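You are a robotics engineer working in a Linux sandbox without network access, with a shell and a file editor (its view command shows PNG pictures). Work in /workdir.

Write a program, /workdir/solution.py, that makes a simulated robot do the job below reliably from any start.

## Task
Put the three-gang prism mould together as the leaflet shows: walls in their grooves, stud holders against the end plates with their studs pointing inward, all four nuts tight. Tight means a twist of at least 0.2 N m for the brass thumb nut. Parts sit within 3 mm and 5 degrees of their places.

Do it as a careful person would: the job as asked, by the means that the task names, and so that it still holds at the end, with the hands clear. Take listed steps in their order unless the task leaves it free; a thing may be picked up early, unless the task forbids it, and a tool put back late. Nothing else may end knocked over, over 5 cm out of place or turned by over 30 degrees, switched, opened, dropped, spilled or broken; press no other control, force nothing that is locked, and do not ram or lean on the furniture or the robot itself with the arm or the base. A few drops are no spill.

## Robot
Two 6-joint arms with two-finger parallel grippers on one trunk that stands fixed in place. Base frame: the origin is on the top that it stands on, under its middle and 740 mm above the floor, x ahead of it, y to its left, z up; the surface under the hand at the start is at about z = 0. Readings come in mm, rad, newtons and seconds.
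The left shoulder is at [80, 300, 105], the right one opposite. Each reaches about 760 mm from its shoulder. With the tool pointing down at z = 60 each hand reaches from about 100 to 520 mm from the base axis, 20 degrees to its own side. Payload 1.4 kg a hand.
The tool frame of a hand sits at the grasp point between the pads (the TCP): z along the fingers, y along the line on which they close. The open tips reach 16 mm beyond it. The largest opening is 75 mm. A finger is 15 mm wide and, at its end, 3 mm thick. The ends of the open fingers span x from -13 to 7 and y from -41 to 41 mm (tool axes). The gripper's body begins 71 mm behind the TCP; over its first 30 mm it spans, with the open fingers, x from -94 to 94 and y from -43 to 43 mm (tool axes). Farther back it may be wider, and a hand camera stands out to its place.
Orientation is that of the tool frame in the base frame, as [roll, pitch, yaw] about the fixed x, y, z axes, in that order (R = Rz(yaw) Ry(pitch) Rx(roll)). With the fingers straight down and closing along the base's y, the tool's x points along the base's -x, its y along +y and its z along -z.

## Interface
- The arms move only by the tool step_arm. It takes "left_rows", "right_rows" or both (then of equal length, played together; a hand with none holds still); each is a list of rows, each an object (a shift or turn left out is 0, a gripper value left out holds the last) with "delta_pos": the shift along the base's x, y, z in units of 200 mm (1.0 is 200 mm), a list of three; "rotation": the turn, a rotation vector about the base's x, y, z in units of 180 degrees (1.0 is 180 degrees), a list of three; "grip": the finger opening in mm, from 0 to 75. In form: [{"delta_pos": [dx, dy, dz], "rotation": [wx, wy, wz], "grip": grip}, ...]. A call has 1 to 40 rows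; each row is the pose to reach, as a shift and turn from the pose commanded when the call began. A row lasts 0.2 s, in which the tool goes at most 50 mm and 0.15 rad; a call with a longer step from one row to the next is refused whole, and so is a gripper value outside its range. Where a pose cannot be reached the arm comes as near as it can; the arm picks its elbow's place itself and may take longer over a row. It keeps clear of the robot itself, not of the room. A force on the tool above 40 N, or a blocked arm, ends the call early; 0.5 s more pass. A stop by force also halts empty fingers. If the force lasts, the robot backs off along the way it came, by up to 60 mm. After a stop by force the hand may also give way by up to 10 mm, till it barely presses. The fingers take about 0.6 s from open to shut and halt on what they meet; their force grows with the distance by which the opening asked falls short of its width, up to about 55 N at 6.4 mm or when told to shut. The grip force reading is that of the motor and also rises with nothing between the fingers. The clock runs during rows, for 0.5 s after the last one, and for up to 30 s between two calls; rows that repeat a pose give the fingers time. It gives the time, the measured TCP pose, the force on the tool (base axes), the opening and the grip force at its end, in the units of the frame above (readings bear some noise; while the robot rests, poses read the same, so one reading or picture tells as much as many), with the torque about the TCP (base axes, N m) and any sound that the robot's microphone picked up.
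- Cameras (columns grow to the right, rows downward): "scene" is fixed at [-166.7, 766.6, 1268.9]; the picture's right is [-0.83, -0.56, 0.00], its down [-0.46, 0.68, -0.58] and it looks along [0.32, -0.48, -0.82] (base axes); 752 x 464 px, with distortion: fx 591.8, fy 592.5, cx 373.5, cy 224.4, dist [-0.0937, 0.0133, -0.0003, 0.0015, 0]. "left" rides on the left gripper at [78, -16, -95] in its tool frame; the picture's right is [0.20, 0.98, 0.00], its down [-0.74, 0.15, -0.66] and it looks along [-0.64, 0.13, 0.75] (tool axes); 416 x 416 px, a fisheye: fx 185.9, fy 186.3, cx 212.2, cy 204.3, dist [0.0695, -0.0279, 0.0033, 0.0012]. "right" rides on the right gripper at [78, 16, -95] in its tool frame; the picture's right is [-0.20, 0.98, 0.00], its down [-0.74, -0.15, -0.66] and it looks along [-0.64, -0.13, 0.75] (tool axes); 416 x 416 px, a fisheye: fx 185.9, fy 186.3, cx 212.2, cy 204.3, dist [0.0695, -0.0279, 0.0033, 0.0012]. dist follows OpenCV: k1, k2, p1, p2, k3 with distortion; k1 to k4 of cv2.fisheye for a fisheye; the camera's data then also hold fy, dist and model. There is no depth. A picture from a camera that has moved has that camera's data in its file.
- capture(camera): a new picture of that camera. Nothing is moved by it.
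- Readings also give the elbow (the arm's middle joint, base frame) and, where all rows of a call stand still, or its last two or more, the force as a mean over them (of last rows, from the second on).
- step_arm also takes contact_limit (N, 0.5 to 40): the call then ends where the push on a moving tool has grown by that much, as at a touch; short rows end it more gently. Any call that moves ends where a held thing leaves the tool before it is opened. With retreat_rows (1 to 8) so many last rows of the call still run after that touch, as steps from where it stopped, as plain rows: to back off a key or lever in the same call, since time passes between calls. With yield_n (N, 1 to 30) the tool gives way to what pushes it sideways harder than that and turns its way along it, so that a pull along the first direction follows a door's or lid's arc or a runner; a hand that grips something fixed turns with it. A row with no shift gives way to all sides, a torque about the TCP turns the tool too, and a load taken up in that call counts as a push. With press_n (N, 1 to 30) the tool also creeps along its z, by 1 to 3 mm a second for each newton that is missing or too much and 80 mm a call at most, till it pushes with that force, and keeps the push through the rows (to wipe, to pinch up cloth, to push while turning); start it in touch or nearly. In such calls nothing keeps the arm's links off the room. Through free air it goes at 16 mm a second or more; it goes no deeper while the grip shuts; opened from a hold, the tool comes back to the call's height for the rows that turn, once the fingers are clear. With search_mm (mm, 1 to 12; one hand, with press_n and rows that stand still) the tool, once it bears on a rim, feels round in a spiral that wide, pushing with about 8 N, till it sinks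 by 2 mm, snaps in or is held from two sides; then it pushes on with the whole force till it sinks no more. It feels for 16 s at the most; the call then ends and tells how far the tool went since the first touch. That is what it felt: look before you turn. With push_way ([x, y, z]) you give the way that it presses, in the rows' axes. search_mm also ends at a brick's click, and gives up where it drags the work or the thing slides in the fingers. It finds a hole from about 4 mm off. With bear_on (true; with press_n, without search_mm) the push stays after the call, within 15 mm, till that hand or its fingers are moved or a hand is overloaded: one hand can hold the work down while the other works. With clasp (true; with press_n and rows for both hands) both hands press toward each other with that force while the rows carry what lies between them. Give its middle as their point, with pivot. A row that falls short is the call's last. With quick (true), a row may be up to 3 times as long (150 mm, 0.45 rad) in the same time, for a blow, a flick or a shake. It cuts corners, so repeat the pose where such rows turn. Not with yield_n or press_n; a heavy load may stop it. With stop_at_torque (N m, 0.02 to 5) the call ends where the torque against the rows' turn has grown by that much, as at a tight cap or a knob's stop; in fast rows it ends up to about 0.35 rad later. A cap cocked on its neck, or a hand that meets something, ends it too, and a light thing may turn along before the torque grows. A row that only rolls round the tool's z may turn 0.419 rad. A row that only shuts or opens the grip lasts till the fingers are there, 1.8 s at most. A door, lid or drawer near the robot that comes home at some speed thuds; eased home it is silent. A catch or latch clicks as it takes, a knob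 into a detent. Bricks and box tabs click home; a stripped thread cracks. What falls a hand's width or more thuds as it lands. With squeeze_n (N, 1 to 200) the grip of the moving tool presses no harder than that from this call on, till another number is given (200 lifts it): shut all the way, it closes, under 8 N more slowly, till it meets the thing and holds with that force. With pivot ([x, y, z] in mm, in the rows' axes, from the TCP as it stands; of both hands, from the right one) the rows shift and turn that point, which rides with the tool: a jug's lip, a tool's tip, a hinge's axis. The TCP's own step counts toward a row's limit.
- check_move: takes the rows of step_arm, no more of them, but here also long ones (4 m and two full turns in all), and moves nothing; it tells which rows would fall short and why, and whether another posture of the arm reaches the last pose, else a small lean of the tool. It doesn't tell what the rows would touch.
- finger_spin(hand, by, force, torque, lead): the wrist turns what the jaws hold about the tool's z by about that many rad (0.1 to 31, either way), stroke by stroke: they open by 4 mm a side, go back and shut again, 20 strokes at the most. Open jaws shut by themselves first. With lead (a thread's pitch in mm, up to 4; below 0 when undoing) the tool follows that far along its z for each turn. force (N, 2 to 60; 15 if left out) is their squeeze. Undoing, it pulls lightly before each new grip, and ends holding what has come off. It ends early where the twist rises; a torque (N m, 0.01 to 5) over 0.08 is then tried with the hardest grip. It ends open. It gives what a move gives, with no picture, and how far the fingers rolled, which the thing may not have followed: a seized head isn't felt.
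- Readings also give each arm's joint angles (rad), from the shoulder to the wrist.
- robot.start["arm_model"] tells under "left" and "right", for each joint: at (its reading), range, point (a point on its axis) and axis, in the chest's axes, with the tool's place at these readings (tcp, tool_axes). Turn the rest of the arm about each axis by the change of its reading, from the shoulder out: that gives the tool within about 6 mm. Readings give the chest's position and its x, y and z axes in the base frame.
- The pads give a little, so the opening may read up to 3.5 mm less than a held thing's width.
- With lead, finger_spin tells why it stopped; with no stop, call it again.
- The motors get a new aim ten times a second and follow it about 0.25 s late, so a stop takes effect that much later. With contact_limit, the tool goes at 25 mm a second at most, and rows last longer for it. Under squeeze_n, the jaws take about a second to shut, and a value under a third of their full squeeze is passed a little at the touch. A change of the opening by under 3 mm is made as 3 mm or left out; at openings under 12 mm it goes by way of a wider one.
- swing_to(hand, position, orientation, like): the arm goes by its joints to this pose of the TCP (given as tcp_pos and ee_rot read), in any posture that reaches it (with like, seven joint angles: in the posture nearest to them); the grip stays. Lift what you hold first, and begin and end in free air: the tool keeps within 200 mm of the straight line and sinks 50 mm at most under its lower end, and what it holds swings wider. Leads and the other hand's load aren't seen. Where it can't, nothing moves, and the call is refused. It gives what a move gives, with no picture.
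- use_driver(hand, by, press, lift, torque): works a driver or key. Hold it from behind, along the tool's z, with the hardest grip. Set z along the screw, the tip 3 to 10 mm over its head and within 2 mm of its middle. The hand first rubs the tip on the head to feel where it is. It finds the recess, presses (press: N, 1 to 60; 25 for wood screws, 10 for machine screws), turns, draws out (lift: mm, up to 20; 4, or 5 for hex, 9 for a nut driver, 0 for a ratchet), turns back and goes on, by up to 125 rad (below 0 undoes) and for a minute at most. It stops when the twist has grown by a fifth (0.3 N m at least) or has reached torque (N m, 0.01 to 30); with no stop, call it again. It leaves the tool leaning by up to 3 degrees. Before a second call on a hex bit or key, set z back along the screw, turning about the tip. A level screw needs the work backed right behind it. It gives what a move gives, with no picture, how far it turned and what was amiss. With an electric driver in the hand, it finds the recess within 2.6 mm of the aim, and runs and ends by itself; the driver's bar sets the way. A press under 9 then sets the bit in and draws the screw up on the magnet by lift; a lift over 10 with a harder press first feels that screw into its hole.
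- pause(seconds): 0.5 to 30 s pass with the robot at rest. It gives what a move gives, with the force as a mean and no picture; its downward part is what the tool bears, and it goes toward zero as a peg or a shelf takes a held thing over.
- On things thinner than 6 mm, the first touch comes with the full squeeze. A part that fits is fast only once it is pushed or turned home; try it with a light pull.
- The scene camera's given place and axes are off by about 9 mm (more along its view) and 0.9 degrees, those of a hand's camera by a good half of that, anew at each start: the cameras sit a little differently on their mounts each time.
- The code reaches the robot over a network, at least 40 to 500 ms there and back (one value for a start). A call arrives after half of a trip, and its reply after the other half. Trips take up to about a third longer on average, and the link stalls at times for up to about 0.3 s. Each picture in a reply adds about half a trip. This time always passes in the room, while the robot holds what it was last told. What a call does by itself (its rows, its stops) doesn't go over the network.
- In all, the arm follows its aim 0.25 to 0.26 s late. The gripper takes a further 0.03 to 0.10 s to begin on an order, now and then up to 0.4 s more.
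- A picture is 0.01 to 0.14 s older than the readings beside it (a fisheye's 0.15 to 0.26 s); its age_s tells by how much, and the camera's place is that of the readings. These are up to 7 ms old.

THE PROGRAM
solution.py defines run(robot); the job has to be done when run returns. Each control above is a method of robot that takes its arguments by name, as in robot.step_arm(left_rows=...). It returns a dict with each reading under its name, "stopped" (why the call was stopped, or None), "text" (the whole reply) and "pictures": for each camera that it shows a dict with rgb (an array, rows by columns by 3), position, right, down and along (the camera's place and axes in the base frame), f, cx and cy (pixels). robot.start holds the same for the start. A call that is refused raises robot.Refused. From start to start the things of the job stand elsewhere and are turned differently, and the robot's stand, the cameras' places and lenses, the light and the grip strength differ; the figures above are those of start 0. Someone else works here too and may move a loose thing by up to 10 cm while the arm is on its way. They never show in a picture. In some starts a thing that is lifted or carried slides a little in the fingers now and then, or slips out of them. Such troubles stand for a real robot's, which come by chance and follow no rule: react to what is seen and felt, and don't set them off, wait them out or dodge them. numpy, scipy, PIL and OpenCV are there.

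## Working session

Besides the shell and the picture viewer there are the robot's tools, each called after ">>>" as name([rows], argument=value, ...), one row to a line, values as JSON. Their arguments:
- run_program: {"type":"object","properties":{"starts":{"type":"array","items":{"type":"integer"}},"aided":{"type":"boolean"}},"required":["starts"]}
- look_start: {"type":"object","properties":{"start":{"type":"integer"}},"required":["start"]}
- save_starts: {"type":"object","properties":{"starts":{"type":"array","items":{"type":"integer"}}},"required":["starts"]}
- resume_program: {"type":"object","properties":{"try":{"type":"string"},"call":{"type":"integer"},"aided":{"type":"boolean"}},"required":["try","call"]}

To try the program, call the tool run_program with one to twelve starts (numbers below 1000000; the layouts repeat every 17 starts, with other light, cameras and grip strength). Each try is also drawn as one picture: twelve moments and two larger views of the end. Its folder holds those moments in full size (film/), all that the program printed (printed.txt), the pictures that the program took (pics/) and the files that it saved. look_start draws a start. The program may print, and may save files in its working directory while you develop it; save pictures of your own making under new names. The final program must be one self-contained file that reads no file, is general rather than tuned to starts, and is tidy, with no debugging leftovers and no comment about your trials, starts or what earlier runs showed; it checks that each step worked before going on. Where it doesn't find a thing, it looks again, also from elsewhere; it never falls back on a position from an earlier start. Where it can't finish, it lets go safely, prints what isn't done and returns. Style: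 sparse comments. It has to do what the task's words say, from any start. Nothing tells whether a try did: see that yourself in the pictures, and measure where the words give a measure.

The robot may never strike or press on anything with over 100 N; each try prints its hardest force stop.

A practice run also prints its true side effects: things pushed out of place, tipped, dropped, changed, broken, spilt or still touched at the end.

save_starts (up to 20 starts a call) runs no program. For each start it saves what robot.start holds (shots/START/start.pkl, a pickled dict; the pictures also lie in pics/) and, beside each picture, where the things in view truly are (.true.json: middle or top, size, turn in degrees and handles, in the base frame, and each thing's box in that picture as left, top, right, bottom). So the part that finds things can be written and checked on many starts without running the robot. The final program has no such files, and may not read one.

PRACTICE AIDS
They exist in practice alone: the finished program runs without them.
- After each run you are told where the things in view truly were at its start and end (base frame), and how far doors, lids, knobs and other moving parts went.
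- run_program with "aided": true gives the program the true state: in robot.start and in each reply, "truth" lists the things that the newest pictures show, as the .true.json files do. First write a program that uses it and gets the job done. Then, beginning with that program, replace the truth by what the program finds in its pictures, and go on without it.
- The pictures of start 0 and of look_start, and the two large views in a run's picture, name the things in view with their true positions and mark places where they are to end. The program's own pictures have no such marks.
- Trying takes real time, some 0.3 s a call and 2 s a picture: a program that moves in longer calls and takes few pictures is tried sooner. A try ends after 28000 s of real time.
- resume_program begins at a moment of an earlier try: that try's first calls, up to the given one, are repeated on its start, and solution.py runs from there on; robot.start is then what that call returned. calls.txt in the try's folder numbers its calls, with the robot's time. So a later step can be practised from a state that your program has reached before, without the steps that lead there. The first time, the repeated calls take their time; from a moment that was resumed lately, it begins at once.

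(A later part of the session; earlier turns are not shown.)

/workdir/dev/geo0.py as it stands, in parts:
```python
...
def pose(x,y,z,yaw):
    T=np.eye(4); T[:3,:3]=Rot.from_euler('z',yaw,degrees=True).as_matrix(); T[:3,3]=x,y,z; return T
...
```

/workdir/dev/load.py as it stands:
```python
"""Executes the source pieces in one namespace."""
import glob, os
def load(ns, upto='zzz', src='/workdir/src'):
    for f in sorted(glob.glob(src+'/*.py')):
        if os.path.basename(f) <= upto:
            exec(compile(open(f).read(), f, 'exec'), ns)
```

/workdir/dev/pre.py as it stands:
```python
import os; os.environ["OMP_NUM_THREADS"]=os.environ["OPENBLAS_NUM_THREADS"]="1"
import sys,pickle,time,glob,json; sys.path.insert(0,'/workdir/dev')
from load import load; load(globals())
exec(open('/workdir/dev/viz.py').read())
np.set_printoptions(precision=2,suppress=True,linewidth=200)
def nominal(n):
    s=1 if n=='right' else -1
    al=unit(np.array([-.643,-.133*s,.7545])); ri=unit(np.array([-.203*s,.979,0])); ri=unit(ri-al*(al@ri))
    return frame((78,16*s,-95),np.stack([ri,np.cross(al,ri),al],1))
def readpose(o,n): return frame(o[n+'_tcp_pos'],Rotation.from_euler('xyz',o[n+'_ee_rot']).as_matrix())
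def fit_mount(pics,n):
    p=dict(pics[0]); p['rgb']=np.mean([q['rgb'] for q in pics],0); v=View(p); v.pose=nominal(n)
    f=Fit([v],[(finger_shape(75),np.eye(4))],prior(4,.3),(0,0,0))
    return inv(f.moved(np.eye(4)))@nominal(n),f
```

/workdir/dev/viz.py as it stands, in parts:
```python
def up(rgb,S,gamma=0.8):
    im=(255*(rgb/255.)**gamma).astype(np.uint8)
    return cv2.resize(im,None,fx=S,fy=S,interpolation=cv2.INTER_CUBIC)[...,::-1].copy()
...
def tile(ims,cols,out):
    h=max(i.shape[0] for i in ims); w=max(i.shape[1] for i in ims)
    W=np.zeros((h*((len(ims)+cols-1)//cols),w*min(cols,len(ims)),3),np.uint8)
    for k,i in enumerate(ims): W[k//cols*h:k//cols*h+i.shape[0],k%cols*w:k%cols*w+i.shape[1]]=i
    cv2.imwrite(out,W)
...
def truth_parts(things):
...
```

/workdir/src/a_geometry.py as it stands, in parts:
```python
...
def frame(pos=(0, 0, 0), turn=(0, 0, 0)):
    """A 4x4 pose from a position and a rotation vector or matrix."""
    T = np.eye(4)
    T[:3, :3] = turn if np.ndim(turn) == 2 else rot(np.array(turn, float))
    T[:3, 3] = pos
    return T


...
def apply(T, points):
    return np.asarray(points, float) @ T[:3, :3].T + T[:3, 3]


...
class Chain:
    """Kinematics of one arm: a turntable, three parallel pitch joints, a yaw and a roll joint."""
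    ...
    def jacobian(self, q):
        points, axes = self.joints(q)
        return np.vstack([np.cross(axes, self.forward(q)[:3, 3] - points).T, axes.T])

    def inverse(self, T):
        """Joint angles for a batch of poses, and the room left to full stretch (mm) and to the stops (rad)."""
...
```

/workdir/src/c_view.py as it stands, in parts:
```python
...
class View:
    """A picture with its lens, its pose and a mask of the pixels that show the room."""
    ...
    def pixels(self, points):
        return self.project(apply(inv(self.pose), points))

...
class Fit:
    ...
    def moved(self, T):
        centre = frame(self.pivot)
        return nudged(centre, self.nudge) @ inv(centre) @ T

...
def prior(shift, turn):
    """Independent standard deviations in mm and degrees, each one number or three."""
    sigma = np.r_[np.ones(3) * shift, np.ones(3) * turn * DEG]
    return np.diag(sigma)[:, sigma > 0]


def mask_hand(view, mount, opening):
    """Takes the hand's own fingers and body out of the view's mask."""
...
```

View /workdir/tmp/a.png

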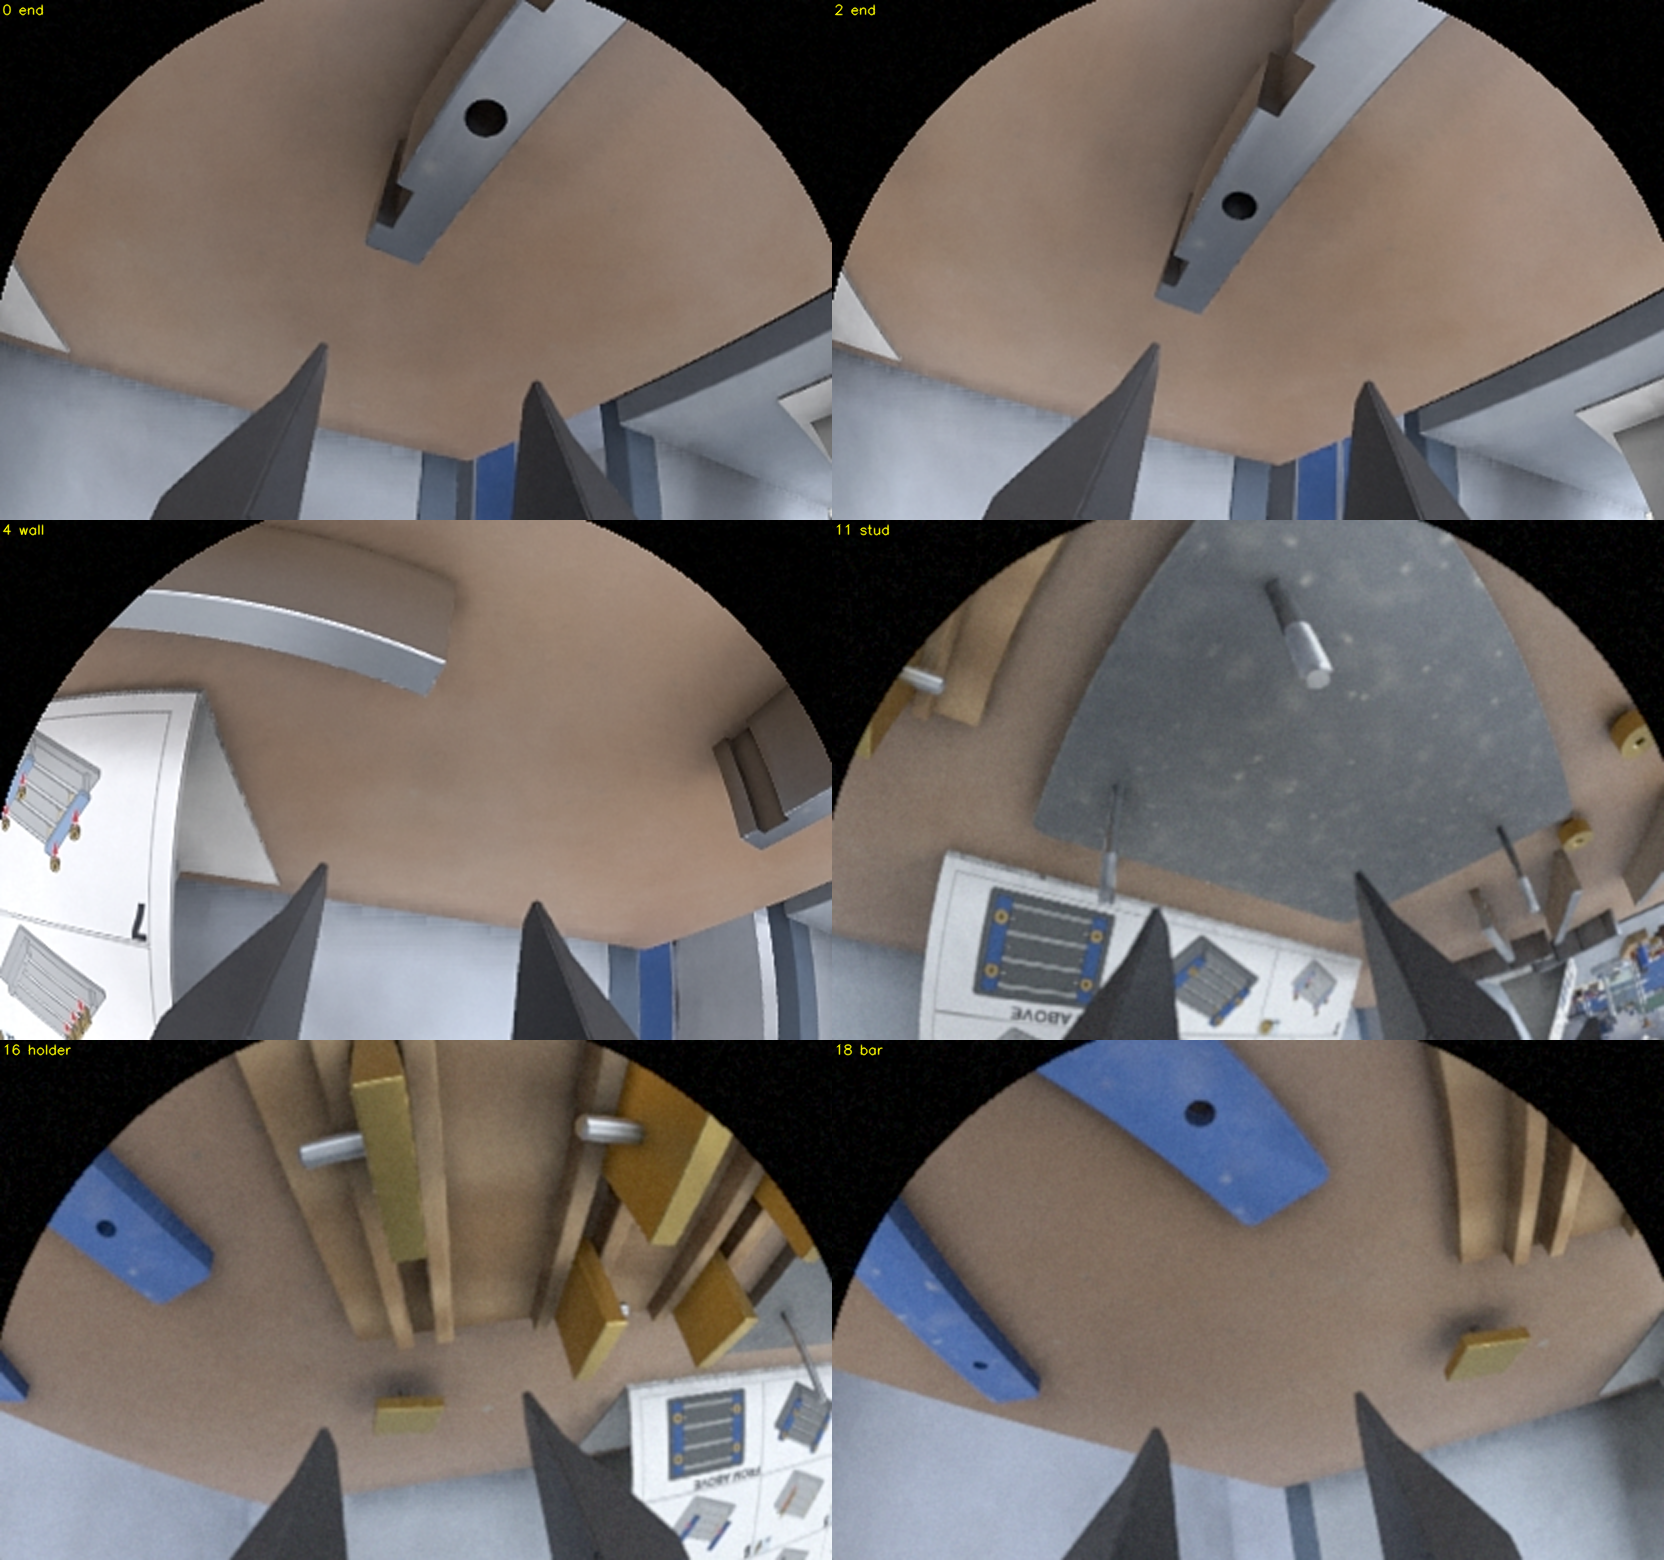

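```bash
cd /workdir; cat tmp/cal.py tmp/cal2.py tmp/cal3.py; cat runs/004_start0/solution.py; cat > tmp/k2.py <<'E'
exec(open('/workdir/dev/pre.py').read())
for s in (0,2,5,8):
  d=pickle.load(open(f'runs/004_start{s}/log.pkl','rb'))
  for n in ('left','right'):
    ch=Chain(d['start']['arm_model'][n],frame((0,0,105)))
    E,Tq,Q=[],[],[]
    for e in d['log']:
        if e['kind']!='go' or e['arm']!=n: continue
        o=e['o']; q=np.array(o[n+'_joint angles'])[ch.used]; qc=ch.inverse(e['cmd'])[0]
        w=np.r_[o[n+'_contact_force'],np.array(o[n+'_torque'])*1000]
        tau=ch.jacobian(q).T@w/1000
        E.append(qc-q); Tq.append(tau); Q.append(q)
    E,Tq=np.array(E),np.array(Tq)
    out=[]
    for j in range(6):
        k,b=np.polyfit(E[:,j],Tq[:,j],1); r=Tq[:,j]-k*E[:,j]-b
        out.append(f"k {k:6.1f} b {b:5.2f} r {r.std():.2f} e {E[:,j].mean()*1e3:5.1f}±{E[:,j].std()*1e3:4.1f}")
    print(s,n,len(E)); print('   '+'\n   '.join(out))
E
python3 tmp/k2.py
```

```text
exec(open('dev/pre.py').read())
out={}
ims=[]
for s in [0,2,5,8]:
    D=pickle.load(open(f'runs/004_start{s}/log.pkl','rb'))
    parts=[(SHAPES[k],T) for k,T,t in truth_parts(D['start']['truth']) if t['tilt']==0]
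    for n in ['left','right']:
        ls=[l for l in D['log'] if l['kind']=='cap' and l['cam']==n and l['tag'] in('view','step')]
        mount,f=fit_mount([l['pic'] for l in ls[:22]],n); print(s,n,f.nudge[:3],f.support)
        rec=[]
        for i,l in enumerate(ls):
            v=View(l['pic']); given=v.pose.copy(); tool=given@inv(nominal(n)); v.pose=tool@mount; mask_hand(v,mount,75)
            t0=time.time()
            f=Fit([v],parts,prior(6,2.),tool[:3,3])
            true=inv(f.moved(np.eye(4)))@tool
            if l['tag']=='step':
                v.pose=true@mount; f=Fit([v],parts[:1],prior(2,1.),tool[:3,3],seek=False); true=inv(f.moved(np.eye(4)))@true
            rec.append(dict(tag=l['tag'],read=readpose(l['o'],n),tool=tool,true=true,support=f.support,seen=f.seen,info=f.info,cmd=l['cmd'],o=l['o']))
            d=gap(tool,true)
            if s==0 and i<22: print(i,tool[:3,3].round(),d[:3],d[3:]/DEG,round(f.support,2),round(f.seen),round(time.time()-t0,2),gap(readpose(l['o'],n),tool)[:3])
            if s==0 and i in(1,8,16): im=up(v.rgb,1.5); draw_fit(im,f,1.5); ims.append(im)
        out[s,n]=(D['start']['arm_model'][n],rec,mount)
pickle.dump(out,open('tmp/cal.pkl','wb')); tile(ims,3,'tmp/a.png')
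exec(open('dev/pre.py').read())
out=pickle.load(open('tmp/cal.pkl','rb'))
np.set_printoptions(precision=1)
for key in [(0,'left'),(0,'right'),(5,'right')]:
    m,rec,mount=out[key]; c=Chain(m,frame((0,0,105))); print(key)
    for r in rec[:22] if key[0]==0 else rec[:14]:
        q=c.inverse(r['tool'])[0]; dq=np.linalg.solve(c.jacobian(q),gap(r['tool'],r['true']))
        print(np.round(q*100).astype(int),dq*1000,round(r['support'],2))
m,rec,mount=out[0,'right']; c=Chain(m,frame((0,0,105)))
for r in rec[22:]:
    d=gap(r['tool'],r['true']); d2=gap(r['read'],r['tool']); print(r['tool'][:3,3],d[:3],d[3:]*1000,d2[:3],d2[3:]*1000)
exec(open('dev/pre.py').read())
out=pickle.load(open('tmp/cal.pkl','rb'))
np.set_printoptions(precision=1)
def torques(c,q):
    P,A=c.joints(q); T=c.forward(q)
    masses=[((P[1]+P[2])/2,1.2,1),((P[2]+P[3])/2,1.0,2),(P[3],.45,3),(apply(T,(-44,0,-166)),.4,4),(apply(T,(-35,0,-100)),.9,5)]
    return np.array([sum(A[j]@np.cross(p-P[j],-Z*9.81*m)/1000 for p,m,k in masses if k>=j) for j in range(6)])
for mode in [0,1,2]:
  print('mode',mode)
  for key in out:
    if key==(8,'right'): continue
    m,rec,mount=out[key]; c=Chain(m,frame((0,0,105)))
    H=[];y=[]
    for r in rec[:22]:
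        if r['support']<.75: continue
        q=c.inverse(r['tool'])[0]; J=c.jacobian(q); tau=torques(c,q)
        F=[J,np.eye(6)[:,:3]*1000]
        if mode>=1: F.append((J*tau)[:,1:5])
        if mode>=2: R=r['tool'][:3,:3]; F.append(np.vstack([np.zeros((3,3)),R])); F.append(np.vstack([R*1000,np.zeros((3,3))]))
        W=np.diag([1,1,1,200,200,200.]); H.append(W@np.hstack(F)); y.append(W@gap(r['tool'],r['true']))
    H=np.vstack(H); y=np.concatenate(y); x=np.linalg.solve(H.T@H+np.eye(H.shape[1])*300,H.T@y)
    e=(y-H@x).reshape(-1,6); print(key,len(e),x*1000,'rms',e.std(0)[:3],e.std(0)[3:]*5)
import sys; sys.path.insert(0, '/workdir/dev')
from load import load; load(globals())
exec(open('/workdir/dev/exp.py').read())

def run(robot):
    t0 = time.time(); print(t0)
    tr = robot.start['truth']
    b = [t for t in tr if 'base' in t['name']][0]
    B = flat_pose(*b['centre'][:2], 0, (b['yaw']+90)*DEG)
    A = {n: XArm(robot, n) for n in ('left', 'right')}
    rng = np.random.default_rng(1)
    for n, a in A.items():
        s = 1 if n == 'left' else -1
        a.joint(frame((250, s*380, 170), rot(Z*s*0.4)@DOWN))
    A['left'].cap('scene')
    for n, a in A.items():
        s = 1 if n == 'left' else -1
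        views = []
        while len(views) < 22:
            if len(views) < 14: p = apply(B, (rng.uniform(-110, 20), rng.uniform(-30, 170)*s, rng.uniform(120, 170)))
            else: p = np.array((rng.uniform(180, 400), rng.uniform(200, 480)*s, rng.uniform(100, 170)))
            T = frame(p, rot(Z*rng.uniform(-2.5, 2.5))@rot(Y*rng.uniform(-.5, .5))@rot(X*rng.normal()*.15)@DOWN)
            q, m1, m2 = a.chain.inverse(T)
            if m1 > 5 and m2 > .1 and apply(T, (78, 0, -95))[2] > 150 and apply(inv(B), apply(T, (78, 0, -95)))[0] < 70: views.append((q, T))
        views = sorted(views[:14], key=lambda v: v[0][5]) + sorted(views[14:], key=lambda v: -v[0][5])
        for q, T in views:
            a.joint(T); a.cap(tag='view')
        for g in (40, 20, 0, 75):
            a.line(a.cmd, grip=g); a.line(a.cmd); a.cap(tag='grip')
        T = frame(apply(B, (-70, s*100, 110)), rot(Z*-s*.6)@rot(Y*-.15)@DOWN)
        a.joint(T); q0 = a.chain.inverse(T)[0]
        for k in [1, 2, 3, 4, 5, 6, 7, 8, 7, 6, 5, 4, 3, 2, 1, 0, -1, -2, -3, -4, -5, -4, -3, -2, -1, 0, 1, 2]:
            a.rows([a.chain.forward(q0+k*np.array([.003, .003, -.003, .005, .005, .005]))]); a.cap(tag='step')
        a.joint(frame((250, s*380, 170), rot(Z*s*0.4)@DOWN))
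    print(time.time()-t0)
    save_log(robot)
0 left 61
   k  -32.2 b  0.00 r 0.24 e   0.3± 5.3
   k   32.7 b  0.16 r 0.30 e  -2.1± 9.8
   k -118.0 b  0.06 r 0.65 e   0.2± 8.6
   k   46.8 b -0.02 r 0.77 e   0.6± 8.0
   k    4.7 b  0.02 r 0.14 e  -1.2± 6.8
   k  -10.8 b -0.01 r 0.10 e   0.1± 6.9
0 right 61
   k  -25.8 b -0.02 r 0.21 e   0.7± 4.7
   k   32.8 b  0.15 r 0.38 e  -0.2± 9.4
   k -120.7 b -0.12 r 0.60 e  -2.4± 8.4
   k   63.9 b  0.07 r 0.63 e   0.1± 6.6
   k    2.1 b  0.03 r 0.14 e  -1.3± 6.8
   k   -5.5 b -0.01 r 0.09 e   1.0± 6.8
2 left 61
   k  -20.6 b -0.01 r 0.24 e   0.6± 6.0
   k   34.1 b  0.11 r 0.25 e   0.1±11.1
   k  -79.7 b -0.16 r 0.81 e  -2.9±12.1
   k   50.6 b -0.05 r 0.79 e   1.5± 7.3
   k    2.7 b  0.01 r 0.13 e  -0.6± 7.1
   k   -9.0 b -0.01 r 0.11 e   0.4± 7.5
2 right 61
   k  -17.5 b -0.04 r 0.23 e   0.9± 5.3
   k   16.5 b  0.05 r 0.39 e  -0.7±11.0
   k  -63.0 b -0.20 r 0.79 e  -1.5±11.5
   k   27.8 b -0.14 r 0.67 e   1.0± 8.2
   k    4.2 b  0.03 r 0.12 e  -1.3± 7.3
   k   -8.6 b -0.00 r 0.09 e   0.8± 8.1
5 left 61
   k  -14.2 b -0.00 r 0.32 e   0.7± 5.0
   k   34.9 b  0.17 r 0.25 e  -3.3±10.7
   k -105.0 b  0.01 r 0.70 e   0.6±10.0
   k   59.4 b -0.09 r 0.79 e   0.6± 7.2
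   k   -1.0 b  0.01 r 0.14 e  -0.6± 8.6
   k   -7.0 b -0.00 r 0.10 e   1.4± 7.3
5 right 61
   k  -21.1 b -0.06 r 0.25 e   0.4± 4.5
   k   22.7 b  0.07 r 0.33 e  -2.0± 9.6
   k  -82.1 b  0.13 r 0.72 e   1.4± 9.6
   k   53.7 b  0.06 r 0.60 e  -0.9± 7.1
   k    3.8 b  0.03 r 0.13 e  -0.6± 7.6
   k   -3.2 b -0.02 r 0.10 e   0.7± 8.0
8 left 61
   k  -22.0 b -0.02 r 0.21 e   0.1± 6.0
   k   21.5 b  0.17 r 0.33 e   0.6± 8.8
   k  -80.5 b  0.07 r 0.68 e  -3.3± 9.8
   k   26.1 b  0.20 r 0.59 e  -1.0± 9.6
   k    5.3 b -0.01 r 0.13 e   1.6± 8.2
   k   -6.9 b  0.02 r 0.08 e  -0.1± 6.2
8 right 61
   k  -33.7 b  0.02 r 0.22 e  -0.4± 4.8
   k   27.5 b  0.07 r 0.46 e   0.3±10.0
   k  -75.7 b -0.06 r 1.05 e  -1.9± 8.8
   k   17.9 b  0.01 r 0.92 e   1.7± 8.3
   k    2.4 b -0.01 r 0.12 e  -0.3± 7.7
   k   -8.6 b  0.00 r 0.10 e  -0.1± 6.5
```

```bash
cd /workdir; cat > tmp/k2.py <<'E'
exec(open('/workdir/dev/pre.py').read())
for s in (0,2):
  d=pickle.load(open(f'runs/004_start{s}/log.pkl','rb'))
  for n in ('left','right'):
    ch=Chain(d['start']['arm_model'][n],frame((0,0,105)))
    E,Tq,Q,W=[],[],[],[]
    for e in d['log']:
        if e['kind']!='go' or e['arm']!=n: continue
        o=e['o']; q=np.array(o[n+'_joint angles'])[ch.used]; qc=ch.inverse(e['cmd'])[0]
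        w=np.r_[o[n+'_contact_force'],np.array(o[n+'_torque'])*1000]
        tau=ch.jacobian(q).T@w/1000
        E.append(qc-q); Tq.append(tau); Q.append(q); W.append(w)
    E,Tq,Q=np.array(E),np.array(Tq),np.array(Q)
    K=np.linalg.lstsq(np.c_[E,np.ones(len(E))],Tq,rcond=None)[0]
    print(s,n); print(K.T.round(1), (Tq-np.c_[E,np.ones(len(E))]@K).std(0))
    if s==0 and n=='left':
        for i in range(1,len(E)): print(((Q[i]-Q[i-1])*1000).astype(int),(E[i]*1000).round().astype(int),Tq[i],W[i][:3])
        print(o['text'])
E
python3 tmp/k2.py
```

```text
0 left
[[ -39.9   12.5   -3.6   -5.     1.8  -12.4    0. ]
 [   7.3    7.2  -44.2  -15.5  -11.8   -1.8    0.1]
 [  32.7   32.5 -106.8  -36.2  -24.2   -2.1    0.1]
 [  22.5   31.7  -64.   -20.5  -20.7    2.5    0.1]
 [  17.9   -0.5    2.2    3.   -10.9   11.5   -0. ]
 [  -4.2   -4.4   -4.5   -3.1    0.8   -8.1   -0. ]] [0.22 0.26 0.58 0.41 0.1  0.09]
[ 1285   234  -162  -505  -151 -1427] [  5   2  -6  -4  -7 -10] [-0.16  1.08  2.48  1.69  0.01  0.35] [-3.8  4.7 -3.7]
[ -23  363 -496  246  -46  886] [ -7  17 -18  19  -7   1] [ 0.54  0.42  0.88  0.7  -0.09  0.05] [-2.7  1.5 -1.4]
[-311  -90  145  -22   40    5] [ -4 -17  11  -8   6   6] [-0.28 -0.69 -1.64 -1.26  0.08 -0.13] [ 4.7 -2.2  2.4]
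[ 314 -135  189 -231  268  199] [  3 -19  12 -15   3   4] [ 0.26 -0.24 -1.02 -0.82 -0.06 -0.11] [ 2.1 -2.8  1.2]
[-162 -180  283  185  -20  412] [ -6 -11   2  13  -7   8] [ 0.18 -0.41 -1.4  -0.98  0.   -0.  ] [ 2.8 -2.9  1.7]
[-203  393 -574  181 -203  163] [ -4  14 -15  18  -2   9] [ 0.7   0.8   2.06  1.7  -0.05 -0.08] [-6.9  2.5 -2.9]
[ 122 -445  604 -328  203  133] [  6  -7  13 -10   8   8] [-0.29 -0.13 -0.96 -0.74  0.13 -0.08] [ 3.3 -1.   1. ]
[175 -59  82 -98 -42 260] [  3 -10   8 -12  -8   8] [-0.59 -0.43 -1.75 -1.24  0.3   0.04] [ 4.6 -2.6  2.1]
[-292  118 -137   60  -21   49] [ -7  11 -13   9  -4   6] [ 0.2   0.97  1.79  0.99  0.02 -0.13] [-3.3  1.5 -3.3]
[ 226  306 -498  205  114  129] [  4  15 -15   8   5   6] [-0.32  1.17  2.75  2.21  0.14 -0.41] [-5.6  6.6 -4.1]
[ -51 -255  395   -8  256  357] [ -6 -12   8  -5   8   3] [ 0.2  -0.36 -1.62 -1.29 -0.07  0.17] [ 4.  -3.3  1.7]
[-187  321 -258  193 -754   40] [ -6  13 -12  10 -10   8] [ 0.74  0.8   1.89  1.24  0.3  -0.33] [-5.6  2.8 -2.7]
[ -91 -230  388 -272  -96  131] [ -8 -13   9  -3  -9   4] [-0.29 -0.45 -1.7  -1.08 -0.13  0.2 ] [ 4.7 -2.8  1.7]
[ 222  146 -412  298  774  602] [  6  12 -14   9  11   6] [-0.26  0.57  1.1   0.75  0.03 -0.15] [-2.1  2.3 -1.8]
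[-1049  -516   780   -58  -556   -66] [ -9 -15  11  -8 -10  -5] [-0.3  -0.21 -1.36 -0.89 -0.13  0.2 ] [4.  1.5 1.3]
[ 214  197 -240  -52  -12 -447] [  7   6 -11  -5   3  -4] [ 0.14  0.58  1.31  0.68  0.21 -0.07] [-3.  -0.4 -2.2]
[-109   44 -300  -12  530 -919] [-1  5 -7 -4 12 -5] [ 0.44  0.31  0.7   0.4  -0.37  0.13] [-1.1 -2.2 -1.5]
[-135 -472  593 -234 -324  -91] [ -5 -14  10  -6  -7  -7] [-0.17 -0.21 -1.23 -0.79  0.05  0.09] [3.  1.7 1.9]
[ 142  472 -375   19  357  -69] [  6  11 -15  15   9  -7] [-0.23  0.39  0.88  0.45 -0.03  0.07] [-2.1 -0.4 -1.6]
[  49 -384  270   44 -393 -382] [  2 -13  11   6 -11  -9] [-0.27 -0.49 -1.56 -0.88  0.16  0.02] [3.2 1.6 2.9]
[-522   17  -30  -58 -179 -295] [-5  3 -9 -4 -6 -2] [ 0.28  0.11  0.61  0.57 -0.19  0.19] [-0.5 -2.2 -0.3]
[    0    -5     6   276   -80 -1378] [ 5 -6  5  5 -6 -8] [-0.1   0.21  0.43  0.12  0.09  0.08] [-0.5 -0.3 -1.3]
[ 0  0  0  0  0 -2] [ 5 -6  5  5 -6 -6] [ 0.19 -0.1  -0.72 -0.59 -0.15 -0.07] [2.4 0.8 0.7]
[0 0 0 0 0 0] [ 5 -6  5  5 -6 -6] [-0.1  -0.25 -0.52 -0.23  0.1  -0.01] [0.4 0.7 1.2]
[ 0 -2  0  0 -2 -2] [ 5 -4  5  5 -4 -4] [-0.13 -0.23 -0.6  -0.34  0.07 -0.04] [0.6 1.1 1.1]
[0 0 0 0 0 0] [ 5 -4  5  5 -4 -4] [-0.23 -0.09 -0.82 -0.71  0.16 -0.09] [1.5 2.3 0.6]
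[4 0 0 0 0 0] [ 1 -4  5  6 -4 -4] [-0.22 -0.07 -0.39 -0.31  0.15 -0.05] [0.2 1.4 0.4]
[0 0 0 0 0 0] [ 1 -4  5  6 -4 -4] [-0.17 -0.11 -0.68 -0.52  0.08 -0.07] [1.1 1.8 0.8]
[ 0  0  0  0 -2 -2] [ 1 -4  5  6 -2 -2] [-0.38 -0.2  -0.49 -0.25  0.3  -0.07] [-0.5  1.8  1. ]
[0 0 0 0 0 0] [ 1 -4  5  6 -2 -2] [-0.11 -0.38 -1.02 -0.55  0.02 -0.08] [1.3 1.6 2. ]
[1471  538 -463 -135  350 1812] [  4  10 -10  -4   6   5] [ 0.03  0.61  1.44  0.98 -0.02 -0.08] [-2.9  2.6 -1.8]
[ 2  5 -4  0  0  3] [ 5  8 -9  1 10  7] [-0.19  0.46  1.16  0.81  0.12 -0.12] [-2.   2.7 -1.4]
[ 2  5 -6  2  6  0] [ 6  6 -5  4  9 12] [-0.13  0.04  0.7   0.62  0.07 -0.1 ] [-1.7  2.2 -0.3]
[ 1  0 -3  4  5  8] [ 8  9 -5  5  9  8] [ 0.02 -0.05  0.71  0.71  0.   -0.1 ] [-2.2  2.1  0. ]
[ 4  4 -4  8  6  0] [ 7  8 -4  2  7 13] [-0.25  0.52  1.3   0.87  0.1  -0.12] [-2.2  3.1 -1.7]
[2 0 0 0 5 7] [ 8 11 -7  7  7 11] [-0.25  0.16  0.59  0.47  0.09 -0.09] [-0.9  1.9 -0.5]
[ 3  7 -4  6  6  6] [ 8  7 -5  5  5  9] [-0.57  0.5   2.04  1.56  0.27 -0.06] [-4.2  5.6 -1.9]
[ 2  1 -2  2  0  2] [ 9  9 -6  8 10 12] [-0.29 -0.01  0.19  0.17  0.13 -0.09] [ 0.   1.3 -0.1]
[ 5  2 -1  7  9 10] [ 7 10 -8  6  6  7] [-0.45  0.34  0.73  0.45  0.19 -0.08] [-0.6  2.3 -1.1]
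[ 0  1 -2  0  0  0] [ 4  5 -3  1  1  2] [-0.05  0.57  1.21  0.73  0.05 -0.06] [-2.3  2.3 -1.9]
[ 0  0  0 -2  0  0] [ 1  2  0 -2 -4 -3] [-0.    0.14  0.25  0.15 -0.01 -0.01] [-0.4  0.4 -0.4]
[-3  0  0 -1 -7 -7] [ 1 -1  3 -6 -2 -1] [ 0.06 -0.34 -0.47 -0.17 -0.03  0.07] [ 0.5 -0.9  1.2]
[0 0 0 0 0 0] [ -2  -4   6 -11  -7  -6] [ 0.06  0.11  0.13  0.03 -0.01  0.02] [-0.3  0.  -0.4]
[-4 -1  2 -8 -8 -8] [-1 -5  7 -7 -3 -3] [ 0.36 -0.34 -0.81 -0.51 -0.15  0.05] [ 1.1 -2.3  1.2]
[0 0 0 0 0 1] [ -4  -8  10 -12  -8  -9] [ 0.57 -0.23 -0.94 -0.73 -0.27  0.14] [ 1.2 -3.4  0.8]
[ -2   0   5 -11  -9  -7] [ -5 -11   8  -6  -4  -6] [ 0.06 -0.21 -1.17 -0.97 -0.01  0.1 ] [ 2.9 -3.   0.8]
[-1  0  0  0  0 -2] [ -7 -14  11 -11  -9  -9] [ 0.23 -0.01 -0.36 -0.36 -0.09  0.07] [ 0.6 -1.5  0. ]
[-6 -2  2 -8 -8 -7] [ -4 -15  11  -8  -6  -7] [ 0.42 -0.43 -2.1  -1.68 -0.24  0.12] [ 4.7 -5.7  1.6]
[ 0  0  2  0  0 -1] [ -7 -18  12 -13 -11 -10] [ 0.24 -0.16 -0.94 -0.78 -0.1   0.1 ] [ 2.  -2.8  0.6]
[ -5  -7   9 -10 -10  -8] [ -5 -14   6  -7  -5  -7] [ 0.39  0.16 -0.24 -0.34 -0.19  0.11] [ 0.3 -1.9 -0.4]
[ 0 -1  0  0  0  0] [ -8 -16   9 -12 -10 -12] [ 0.41 -0.14 -0.52 -0.36 -0.22  0.1 ] [ 0.5 -2.1  0.6]
[ -3  -6   6 -12  -3  -8] [ -8 -13   5  -5 -12  -8] [ 0.22  0.17 -0.37 -0.49 -0.06  0.09] [ 1.  -1.9 -0.5]
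[0 0 0 0 1 1] [ -5 -10   2   0  -8  -5] [ 0.08  0.17  0.06 -0.07 -0.04  0.04] [ 0.  -0.4 -0.5]
[0 0 0 0 0 0] [-2 -7 -1  5 -3  0] [ 0.2  -0.57 -1.24 -0.77 -0.07  0.06] [ 2.1 -2.6  1.8]
[0 0 0 2 0 1] [ 1 -4 -4  7  2  4] [-0.1   0.    0.15  0.12  0.05 -0.06] [-0.2  0.7 -0.1]
[ 1  2 -4 11  2  2] [ 3 -3 -3  1  5  7] [-0.19  0.97  2.16  1.34  0.08 -0.1 ] [-4.   4.3 -3.2]
[ 4 -2  0  0  4  4] [ 2  2 -6  6  6  8] [-0.12  0.07  0.04 -0.01  0.04 -0.04] [ 0.3  0.3 -0.2]
[0 2 0 6 6 5] [ 5  3 -8  4  4  8] [-0.31  0.66  1.32  0.79  0.15 -0.12] [-1.9  3.  -2.1]
[ 3  0 -6  5  5  7] [ 5  6 -5  4  4  5] [-0.33  0.67  1.45  0.9   0.15 -0.08] [-2.3  3.3 -2.2]
[-1096  -389   219   306   -12   -98] [-6 -9  9  6 -9 -6] [ 0.18 -0.26 -1.06 -0.69 -0.09  0.02] [3.  0.4 2. ]
t: 91.1
left_tcp_pos: [253.6, 381.5, 170.0]
left_ee_rot: [3.133, 0.005, -2.742]
left_contact_force: [3.0, 0.4, 2.0]
left_torque: [0.06, -0.05, -0.01]
left_gripper_width: 75.0
left_grasp_force: 0.0
left_joint angles: [-0.393, -0.061, 0.0, 1.705, 1.492, 1.58, 0.007]
left_elbow: [63.9, 302.1, 369.0]
right_tcp_pos: [252.2, -379.8, 169.1]
right_ee_rot: [-3.14, 0.0, 2.746]
right_contact_force: [1.4, 0.2, -0.2]
right_torque: [0.01, -0.01, 0.0]
right_gripper_width: 75.0
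right_grasp_force: 0.1
right_joint angles: [-0.393, -0.065, 0.0, 1.712, 1.494, 1.573, 0.003]
right_elbow: [62.9, -301.0, 368.1]
left joints allow a turn about the tool's z of: [1.92, -1.92]
chest position: [0.2, 0.0, 105.1]
chest axes: [[1.0, 0.0, 0.0], [0.0, 1.0, 0.0], [0.0, 0.0, 1.0]]
0 right
[[ -18.7   -1.8    3.2   -0.8   -5.9    8.2   -0. ]
 [  -4.2    0.3  -54.7   -2.8  -20.8    4.    -0. ]
 [   1.7   34.3 -109.9   -6.1  -42.4    4.4   -0.2]
 [   0.1   33.7  -55.    -0.7  -23.7    1.7   -0.1]
 [  15.2    0.2   -8.7   -4.1   -9.9    2.8   -0. ]
 [  -5.2   -0.4    4.6    0.8    5.6   -5.8    0. ]] [0.2  0.31 0.55 0.36 0.11 0.08]
2 left
[[-17.   -3.9  -3.1  -2.4  -8.    5.6  -0. ]
 [ -9.4  31.5  -7.    1.3  -9.9  -0.9   0.1]
 [-10.5 118.8  15.9   4.5  -7.7 -13.5   0.1]
 [ -3.8  89.2  20.4   7.6  -4.1 -12.    0.1]
 [ 10.6   2.5   2.1   2.7  -6.9   6.1  -0. ]
 [ -4.9  -5.1  -6.1  -1.2   1.1  -8.3  -0. ]] [0.23 0.23 0.65 0.46 0.1  0.1 ]
2 right
[[-12.   -1.6   2.6   0.5 -17.5  12.5  -0.1]
 [  8.   -0.5 -28.9  -9.2  -7.3   2.2  -0. ]
 [ 22.6  37.7 -46.7  -7.5  -7.  -13.8  -0.2]
 [ 11.6  38.7 -17.6   2.5  -4.1 -13.6  -0.1]
 [ 14.3  -0.3  -3.3  -3.3  -2.1  -0.9   0. ]
 [ -1.6   0.7   2.1  -0.5  -1.8  -6.3   0. ]] [0.19 0.32 0.72 0.44 0.1  0.08]
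```

```bash
cd /workdir; cat > tmp/k2.py <<'E'
exec(open('/workdir/dev/pre.py').read())
for s in (0,2,5,8):
  d=pickle.load(open(f'runs/004_start{s}/log.pkl','rb'))
  for n in ('left','right'):
    ch=Chain(d['start']['arm_model'][n],frame((0,0,105)))
    H,y=[],[]
    for e in d['log']:
        if e['kind']!='go' or e['arm']!=n: continue
        o=e['o']; q=np.array(o[n+'_joint angles'])[ch.used]; qc=ch.inverse(e['cmd'])[0]
        J=ch.jacobian(q)[:3]/1000
        H.append(-np.linalg.pinv(J.T)*(qc-q)); y.append(o[n+'_contact_force'])
    H,y=np.vstack(H),np.concatenate(y); K=np.linalg.lstsq(H,y,rcond=None)[0]; print(s,n,K,(y-H@K).std(),y.std())
p=[e for e in d['log'] if e['kind']=='cap'][5]['pic']
print({k:v for k,v in p.items() if k!='rgb'})
print(o['left_tcp_pos'],o['left_ee_rot'],o['left_joint angles'])
E
python3 tmp/k2.py
```

```text
0 left [ 32.08  35.   215.89  27.58  15.18 185.49] 1.2684044905092966 2.338215800111859
0 right [ 36.07  21.94 177.25  -6.34  -8.67   6.93] 1.282587315571581 2.213164945797978
2 left [ 16.11  22.22 133.21  15.62   1.93 148.21] 1.597835807450482 2.3775333970728783
2 right [ 11.45  19.85 102.18   8.93 -12.28  92.76] 1.5510696999170344 2.070132160456092
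5 left [ 25.47  26.03 175.16   1.4    9.25  58.76] 1.473364771028238 2.434007249920029
5 right [ 31.54  29.45 140.7   17.3  -12.56   0.84] 1.474342703008555 2.092999184213291
8 left [ 20.93  23.15 132.     2.18 -25.17  -6.57] 1.3218081972579787 2.0062883017797226
8 right [ 44.14  30.4  139.16  30.31  -5.82  74.93] 2.0861264790690925 2.476004102421476
{'position': array([238.3, 175.1, 247.4]), 'right': array([0.77, 0.63, 0.13]), 'down': array([ 0.38, -0.62,  0.69]), 'along': array([ 0.51, -0.48, -0.71]), 'f': 185.9, 'cx': 212.2, 'cy': 204.3, 'fy': 186.3, 'dist': array([ 0.07, -0.03,  0.  ,  0.  ]), 'model': 'fisheye', 'age_s': 0.17}
[252.1, 378.2, 168.6] [-3.138, 0.002, -2.751] [-0.389, -0.068, 0.0, 1.717, 1.491, 1.567, 0.002]
```

View /workdir/tmp/scenes0.png

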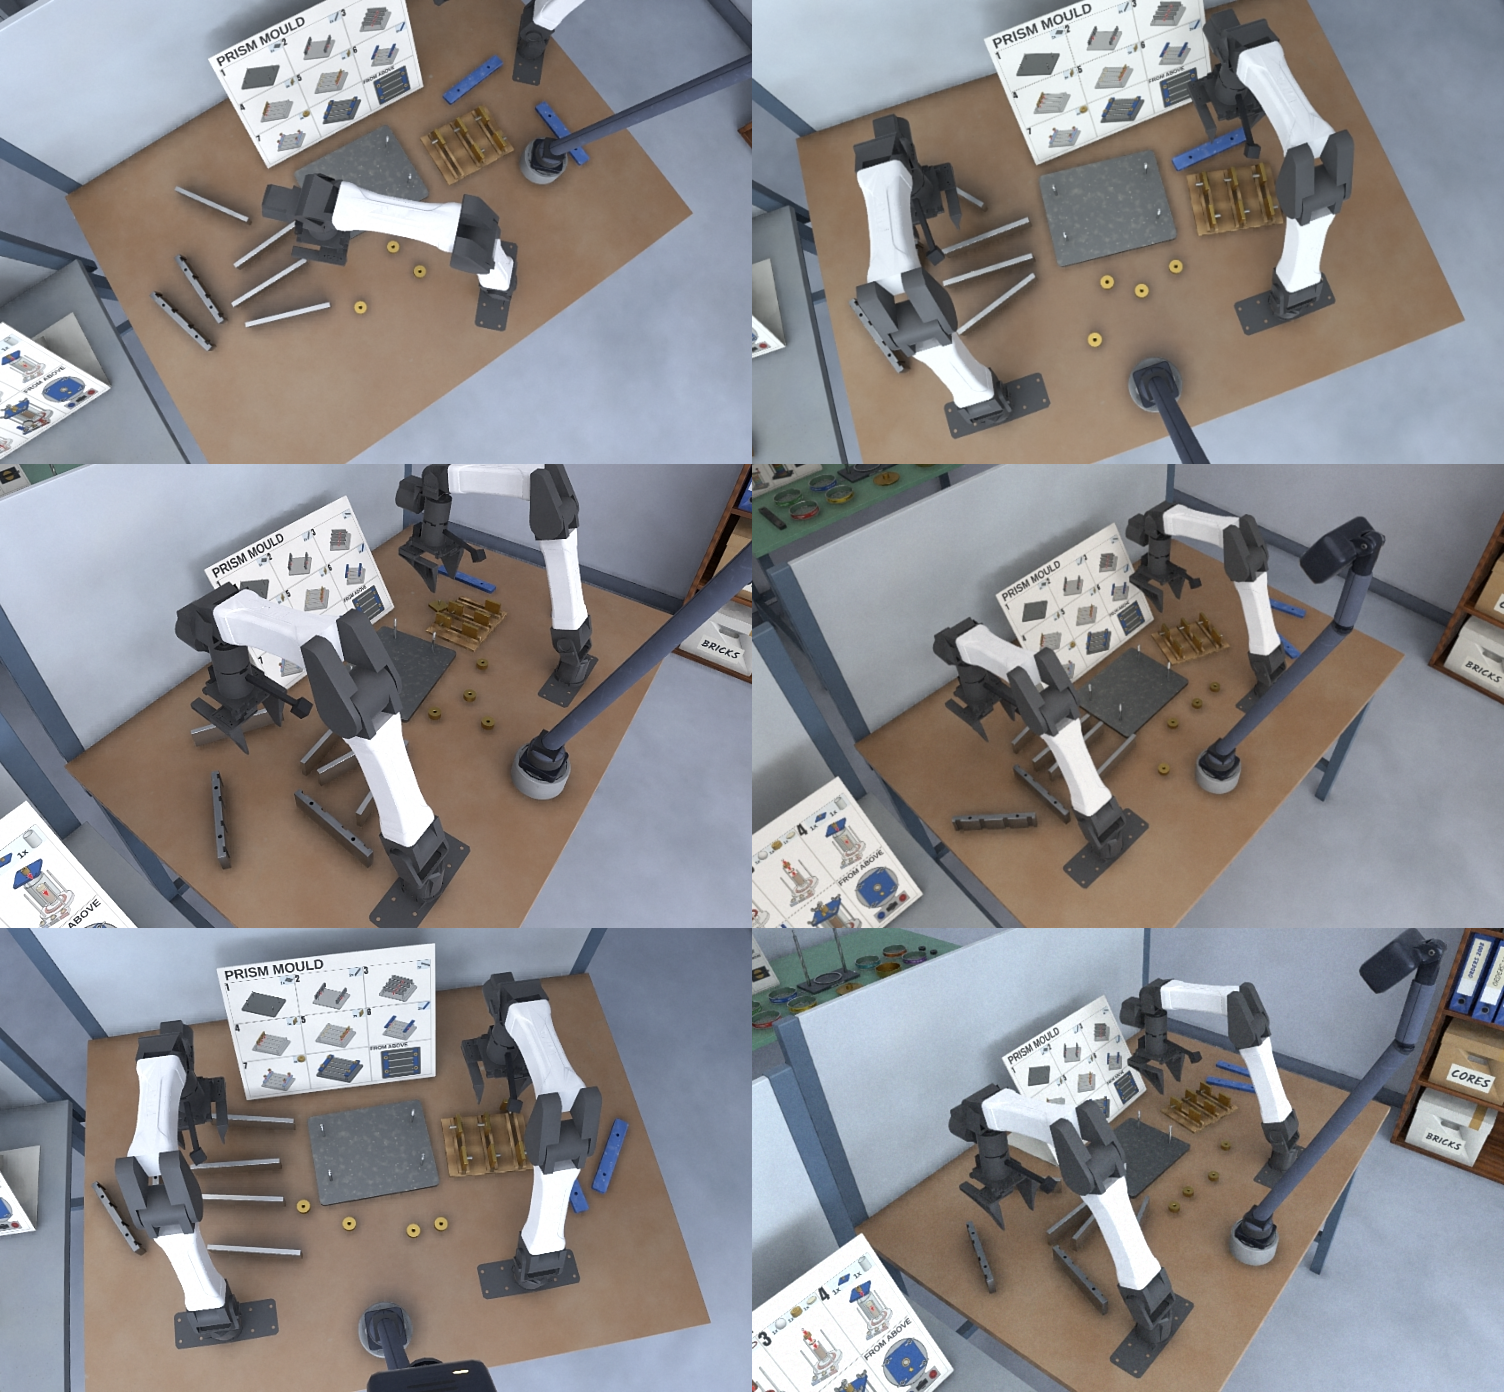

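```bash
cd /workdir; df -h . | tail -1; cat >> dev/viz.py <<'E'
def rectify(view,T,xr,yr,z,res,grid=5):
    xs=np.arange(*xr,res); ys=np.arange(*yr,res)[::-1]
    P=np.stack([*np.meshgrid(xs,ys),np.full((len(ys),len(xs)),z)],-1)
    uv=view.pixels(apply(T,P)).astype(np.float32)
    im=up(cv2.remap(view.rgb,uv,None,cv2.INTER_CUBIC),1)
    if grid:
        for x in np.arange(np.ceil(xr[0]/grid)*grid,xr[1],grid):
            for y in np.arange(np.ceil(yr[0]/grid)*grid,yr[1],grid):
                cv2.circle(im,(int(round((x-xs[0])/res)),int(round((ys[0]-y)/res))),1,(0,0,255) if x==0 or y==0 else (0,255,255),-1)
    return im
E
cat > tmp/v.py <<'E'
exec(open('/workdir/dev/pre.py').read())
d=pickle.load(open('runs/005_start5/log.pkl','rb'))
caps=[e for e in d['log'] if e['kind']=='cap']
P=truth_parts(d['start']['truth']); get=lambda k:[T for kk,T,t in P if kk==k]
mounts={n:fit_mount([e['pic'] for e in caps if e['cam']==n],n)[0] for n in('left','right')}
def mk(i):
    e=caps[i]; n=e['cam']; v=View(e['pic']); tool=v.pose@inv(nominal(n)); v.pose=tool@mounts[n]; mask_hand(v,mounts[n],75); return v,tool
E=min(get('end'),key=lambda T:-T[0,3]); ims=[]
for i in range(4):
    v,tool=mk(i); f=Fit([v],[(SHAPES['end'],E)],prior(6,2),tool[:3,3]); f2=Fit([v],[(SHAPES['end'],f.moved(E))],prior(2,2),E[:3,3],seek=False); T=f2.moved(f.moved(E))
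    print(f.support,f2.support,apply(inv(T),v.pose[:3,3]))
    ims.append(rectify(v,T,(-95,-10) if i<3 else (10,95),(-11,11),40,.06,1))
tile(ims,1,'tmp/a.png')
E
python3 tmp/v.py
```

```text
/dev/vda        252G  1.8G   80G   3% /
0.5936476380568231 0.6557410725223625 [-33.33  18.74 107.71]
0.8767375242667328 0.8521707204779684 [-51.96  10.64  94.56]
0.9439859283605038 0.940869029701195 [ -7.41  14.45 104.92]
0.8873204619064065 0.8932847916222991 [ 70.07  17.63 110.29]
```

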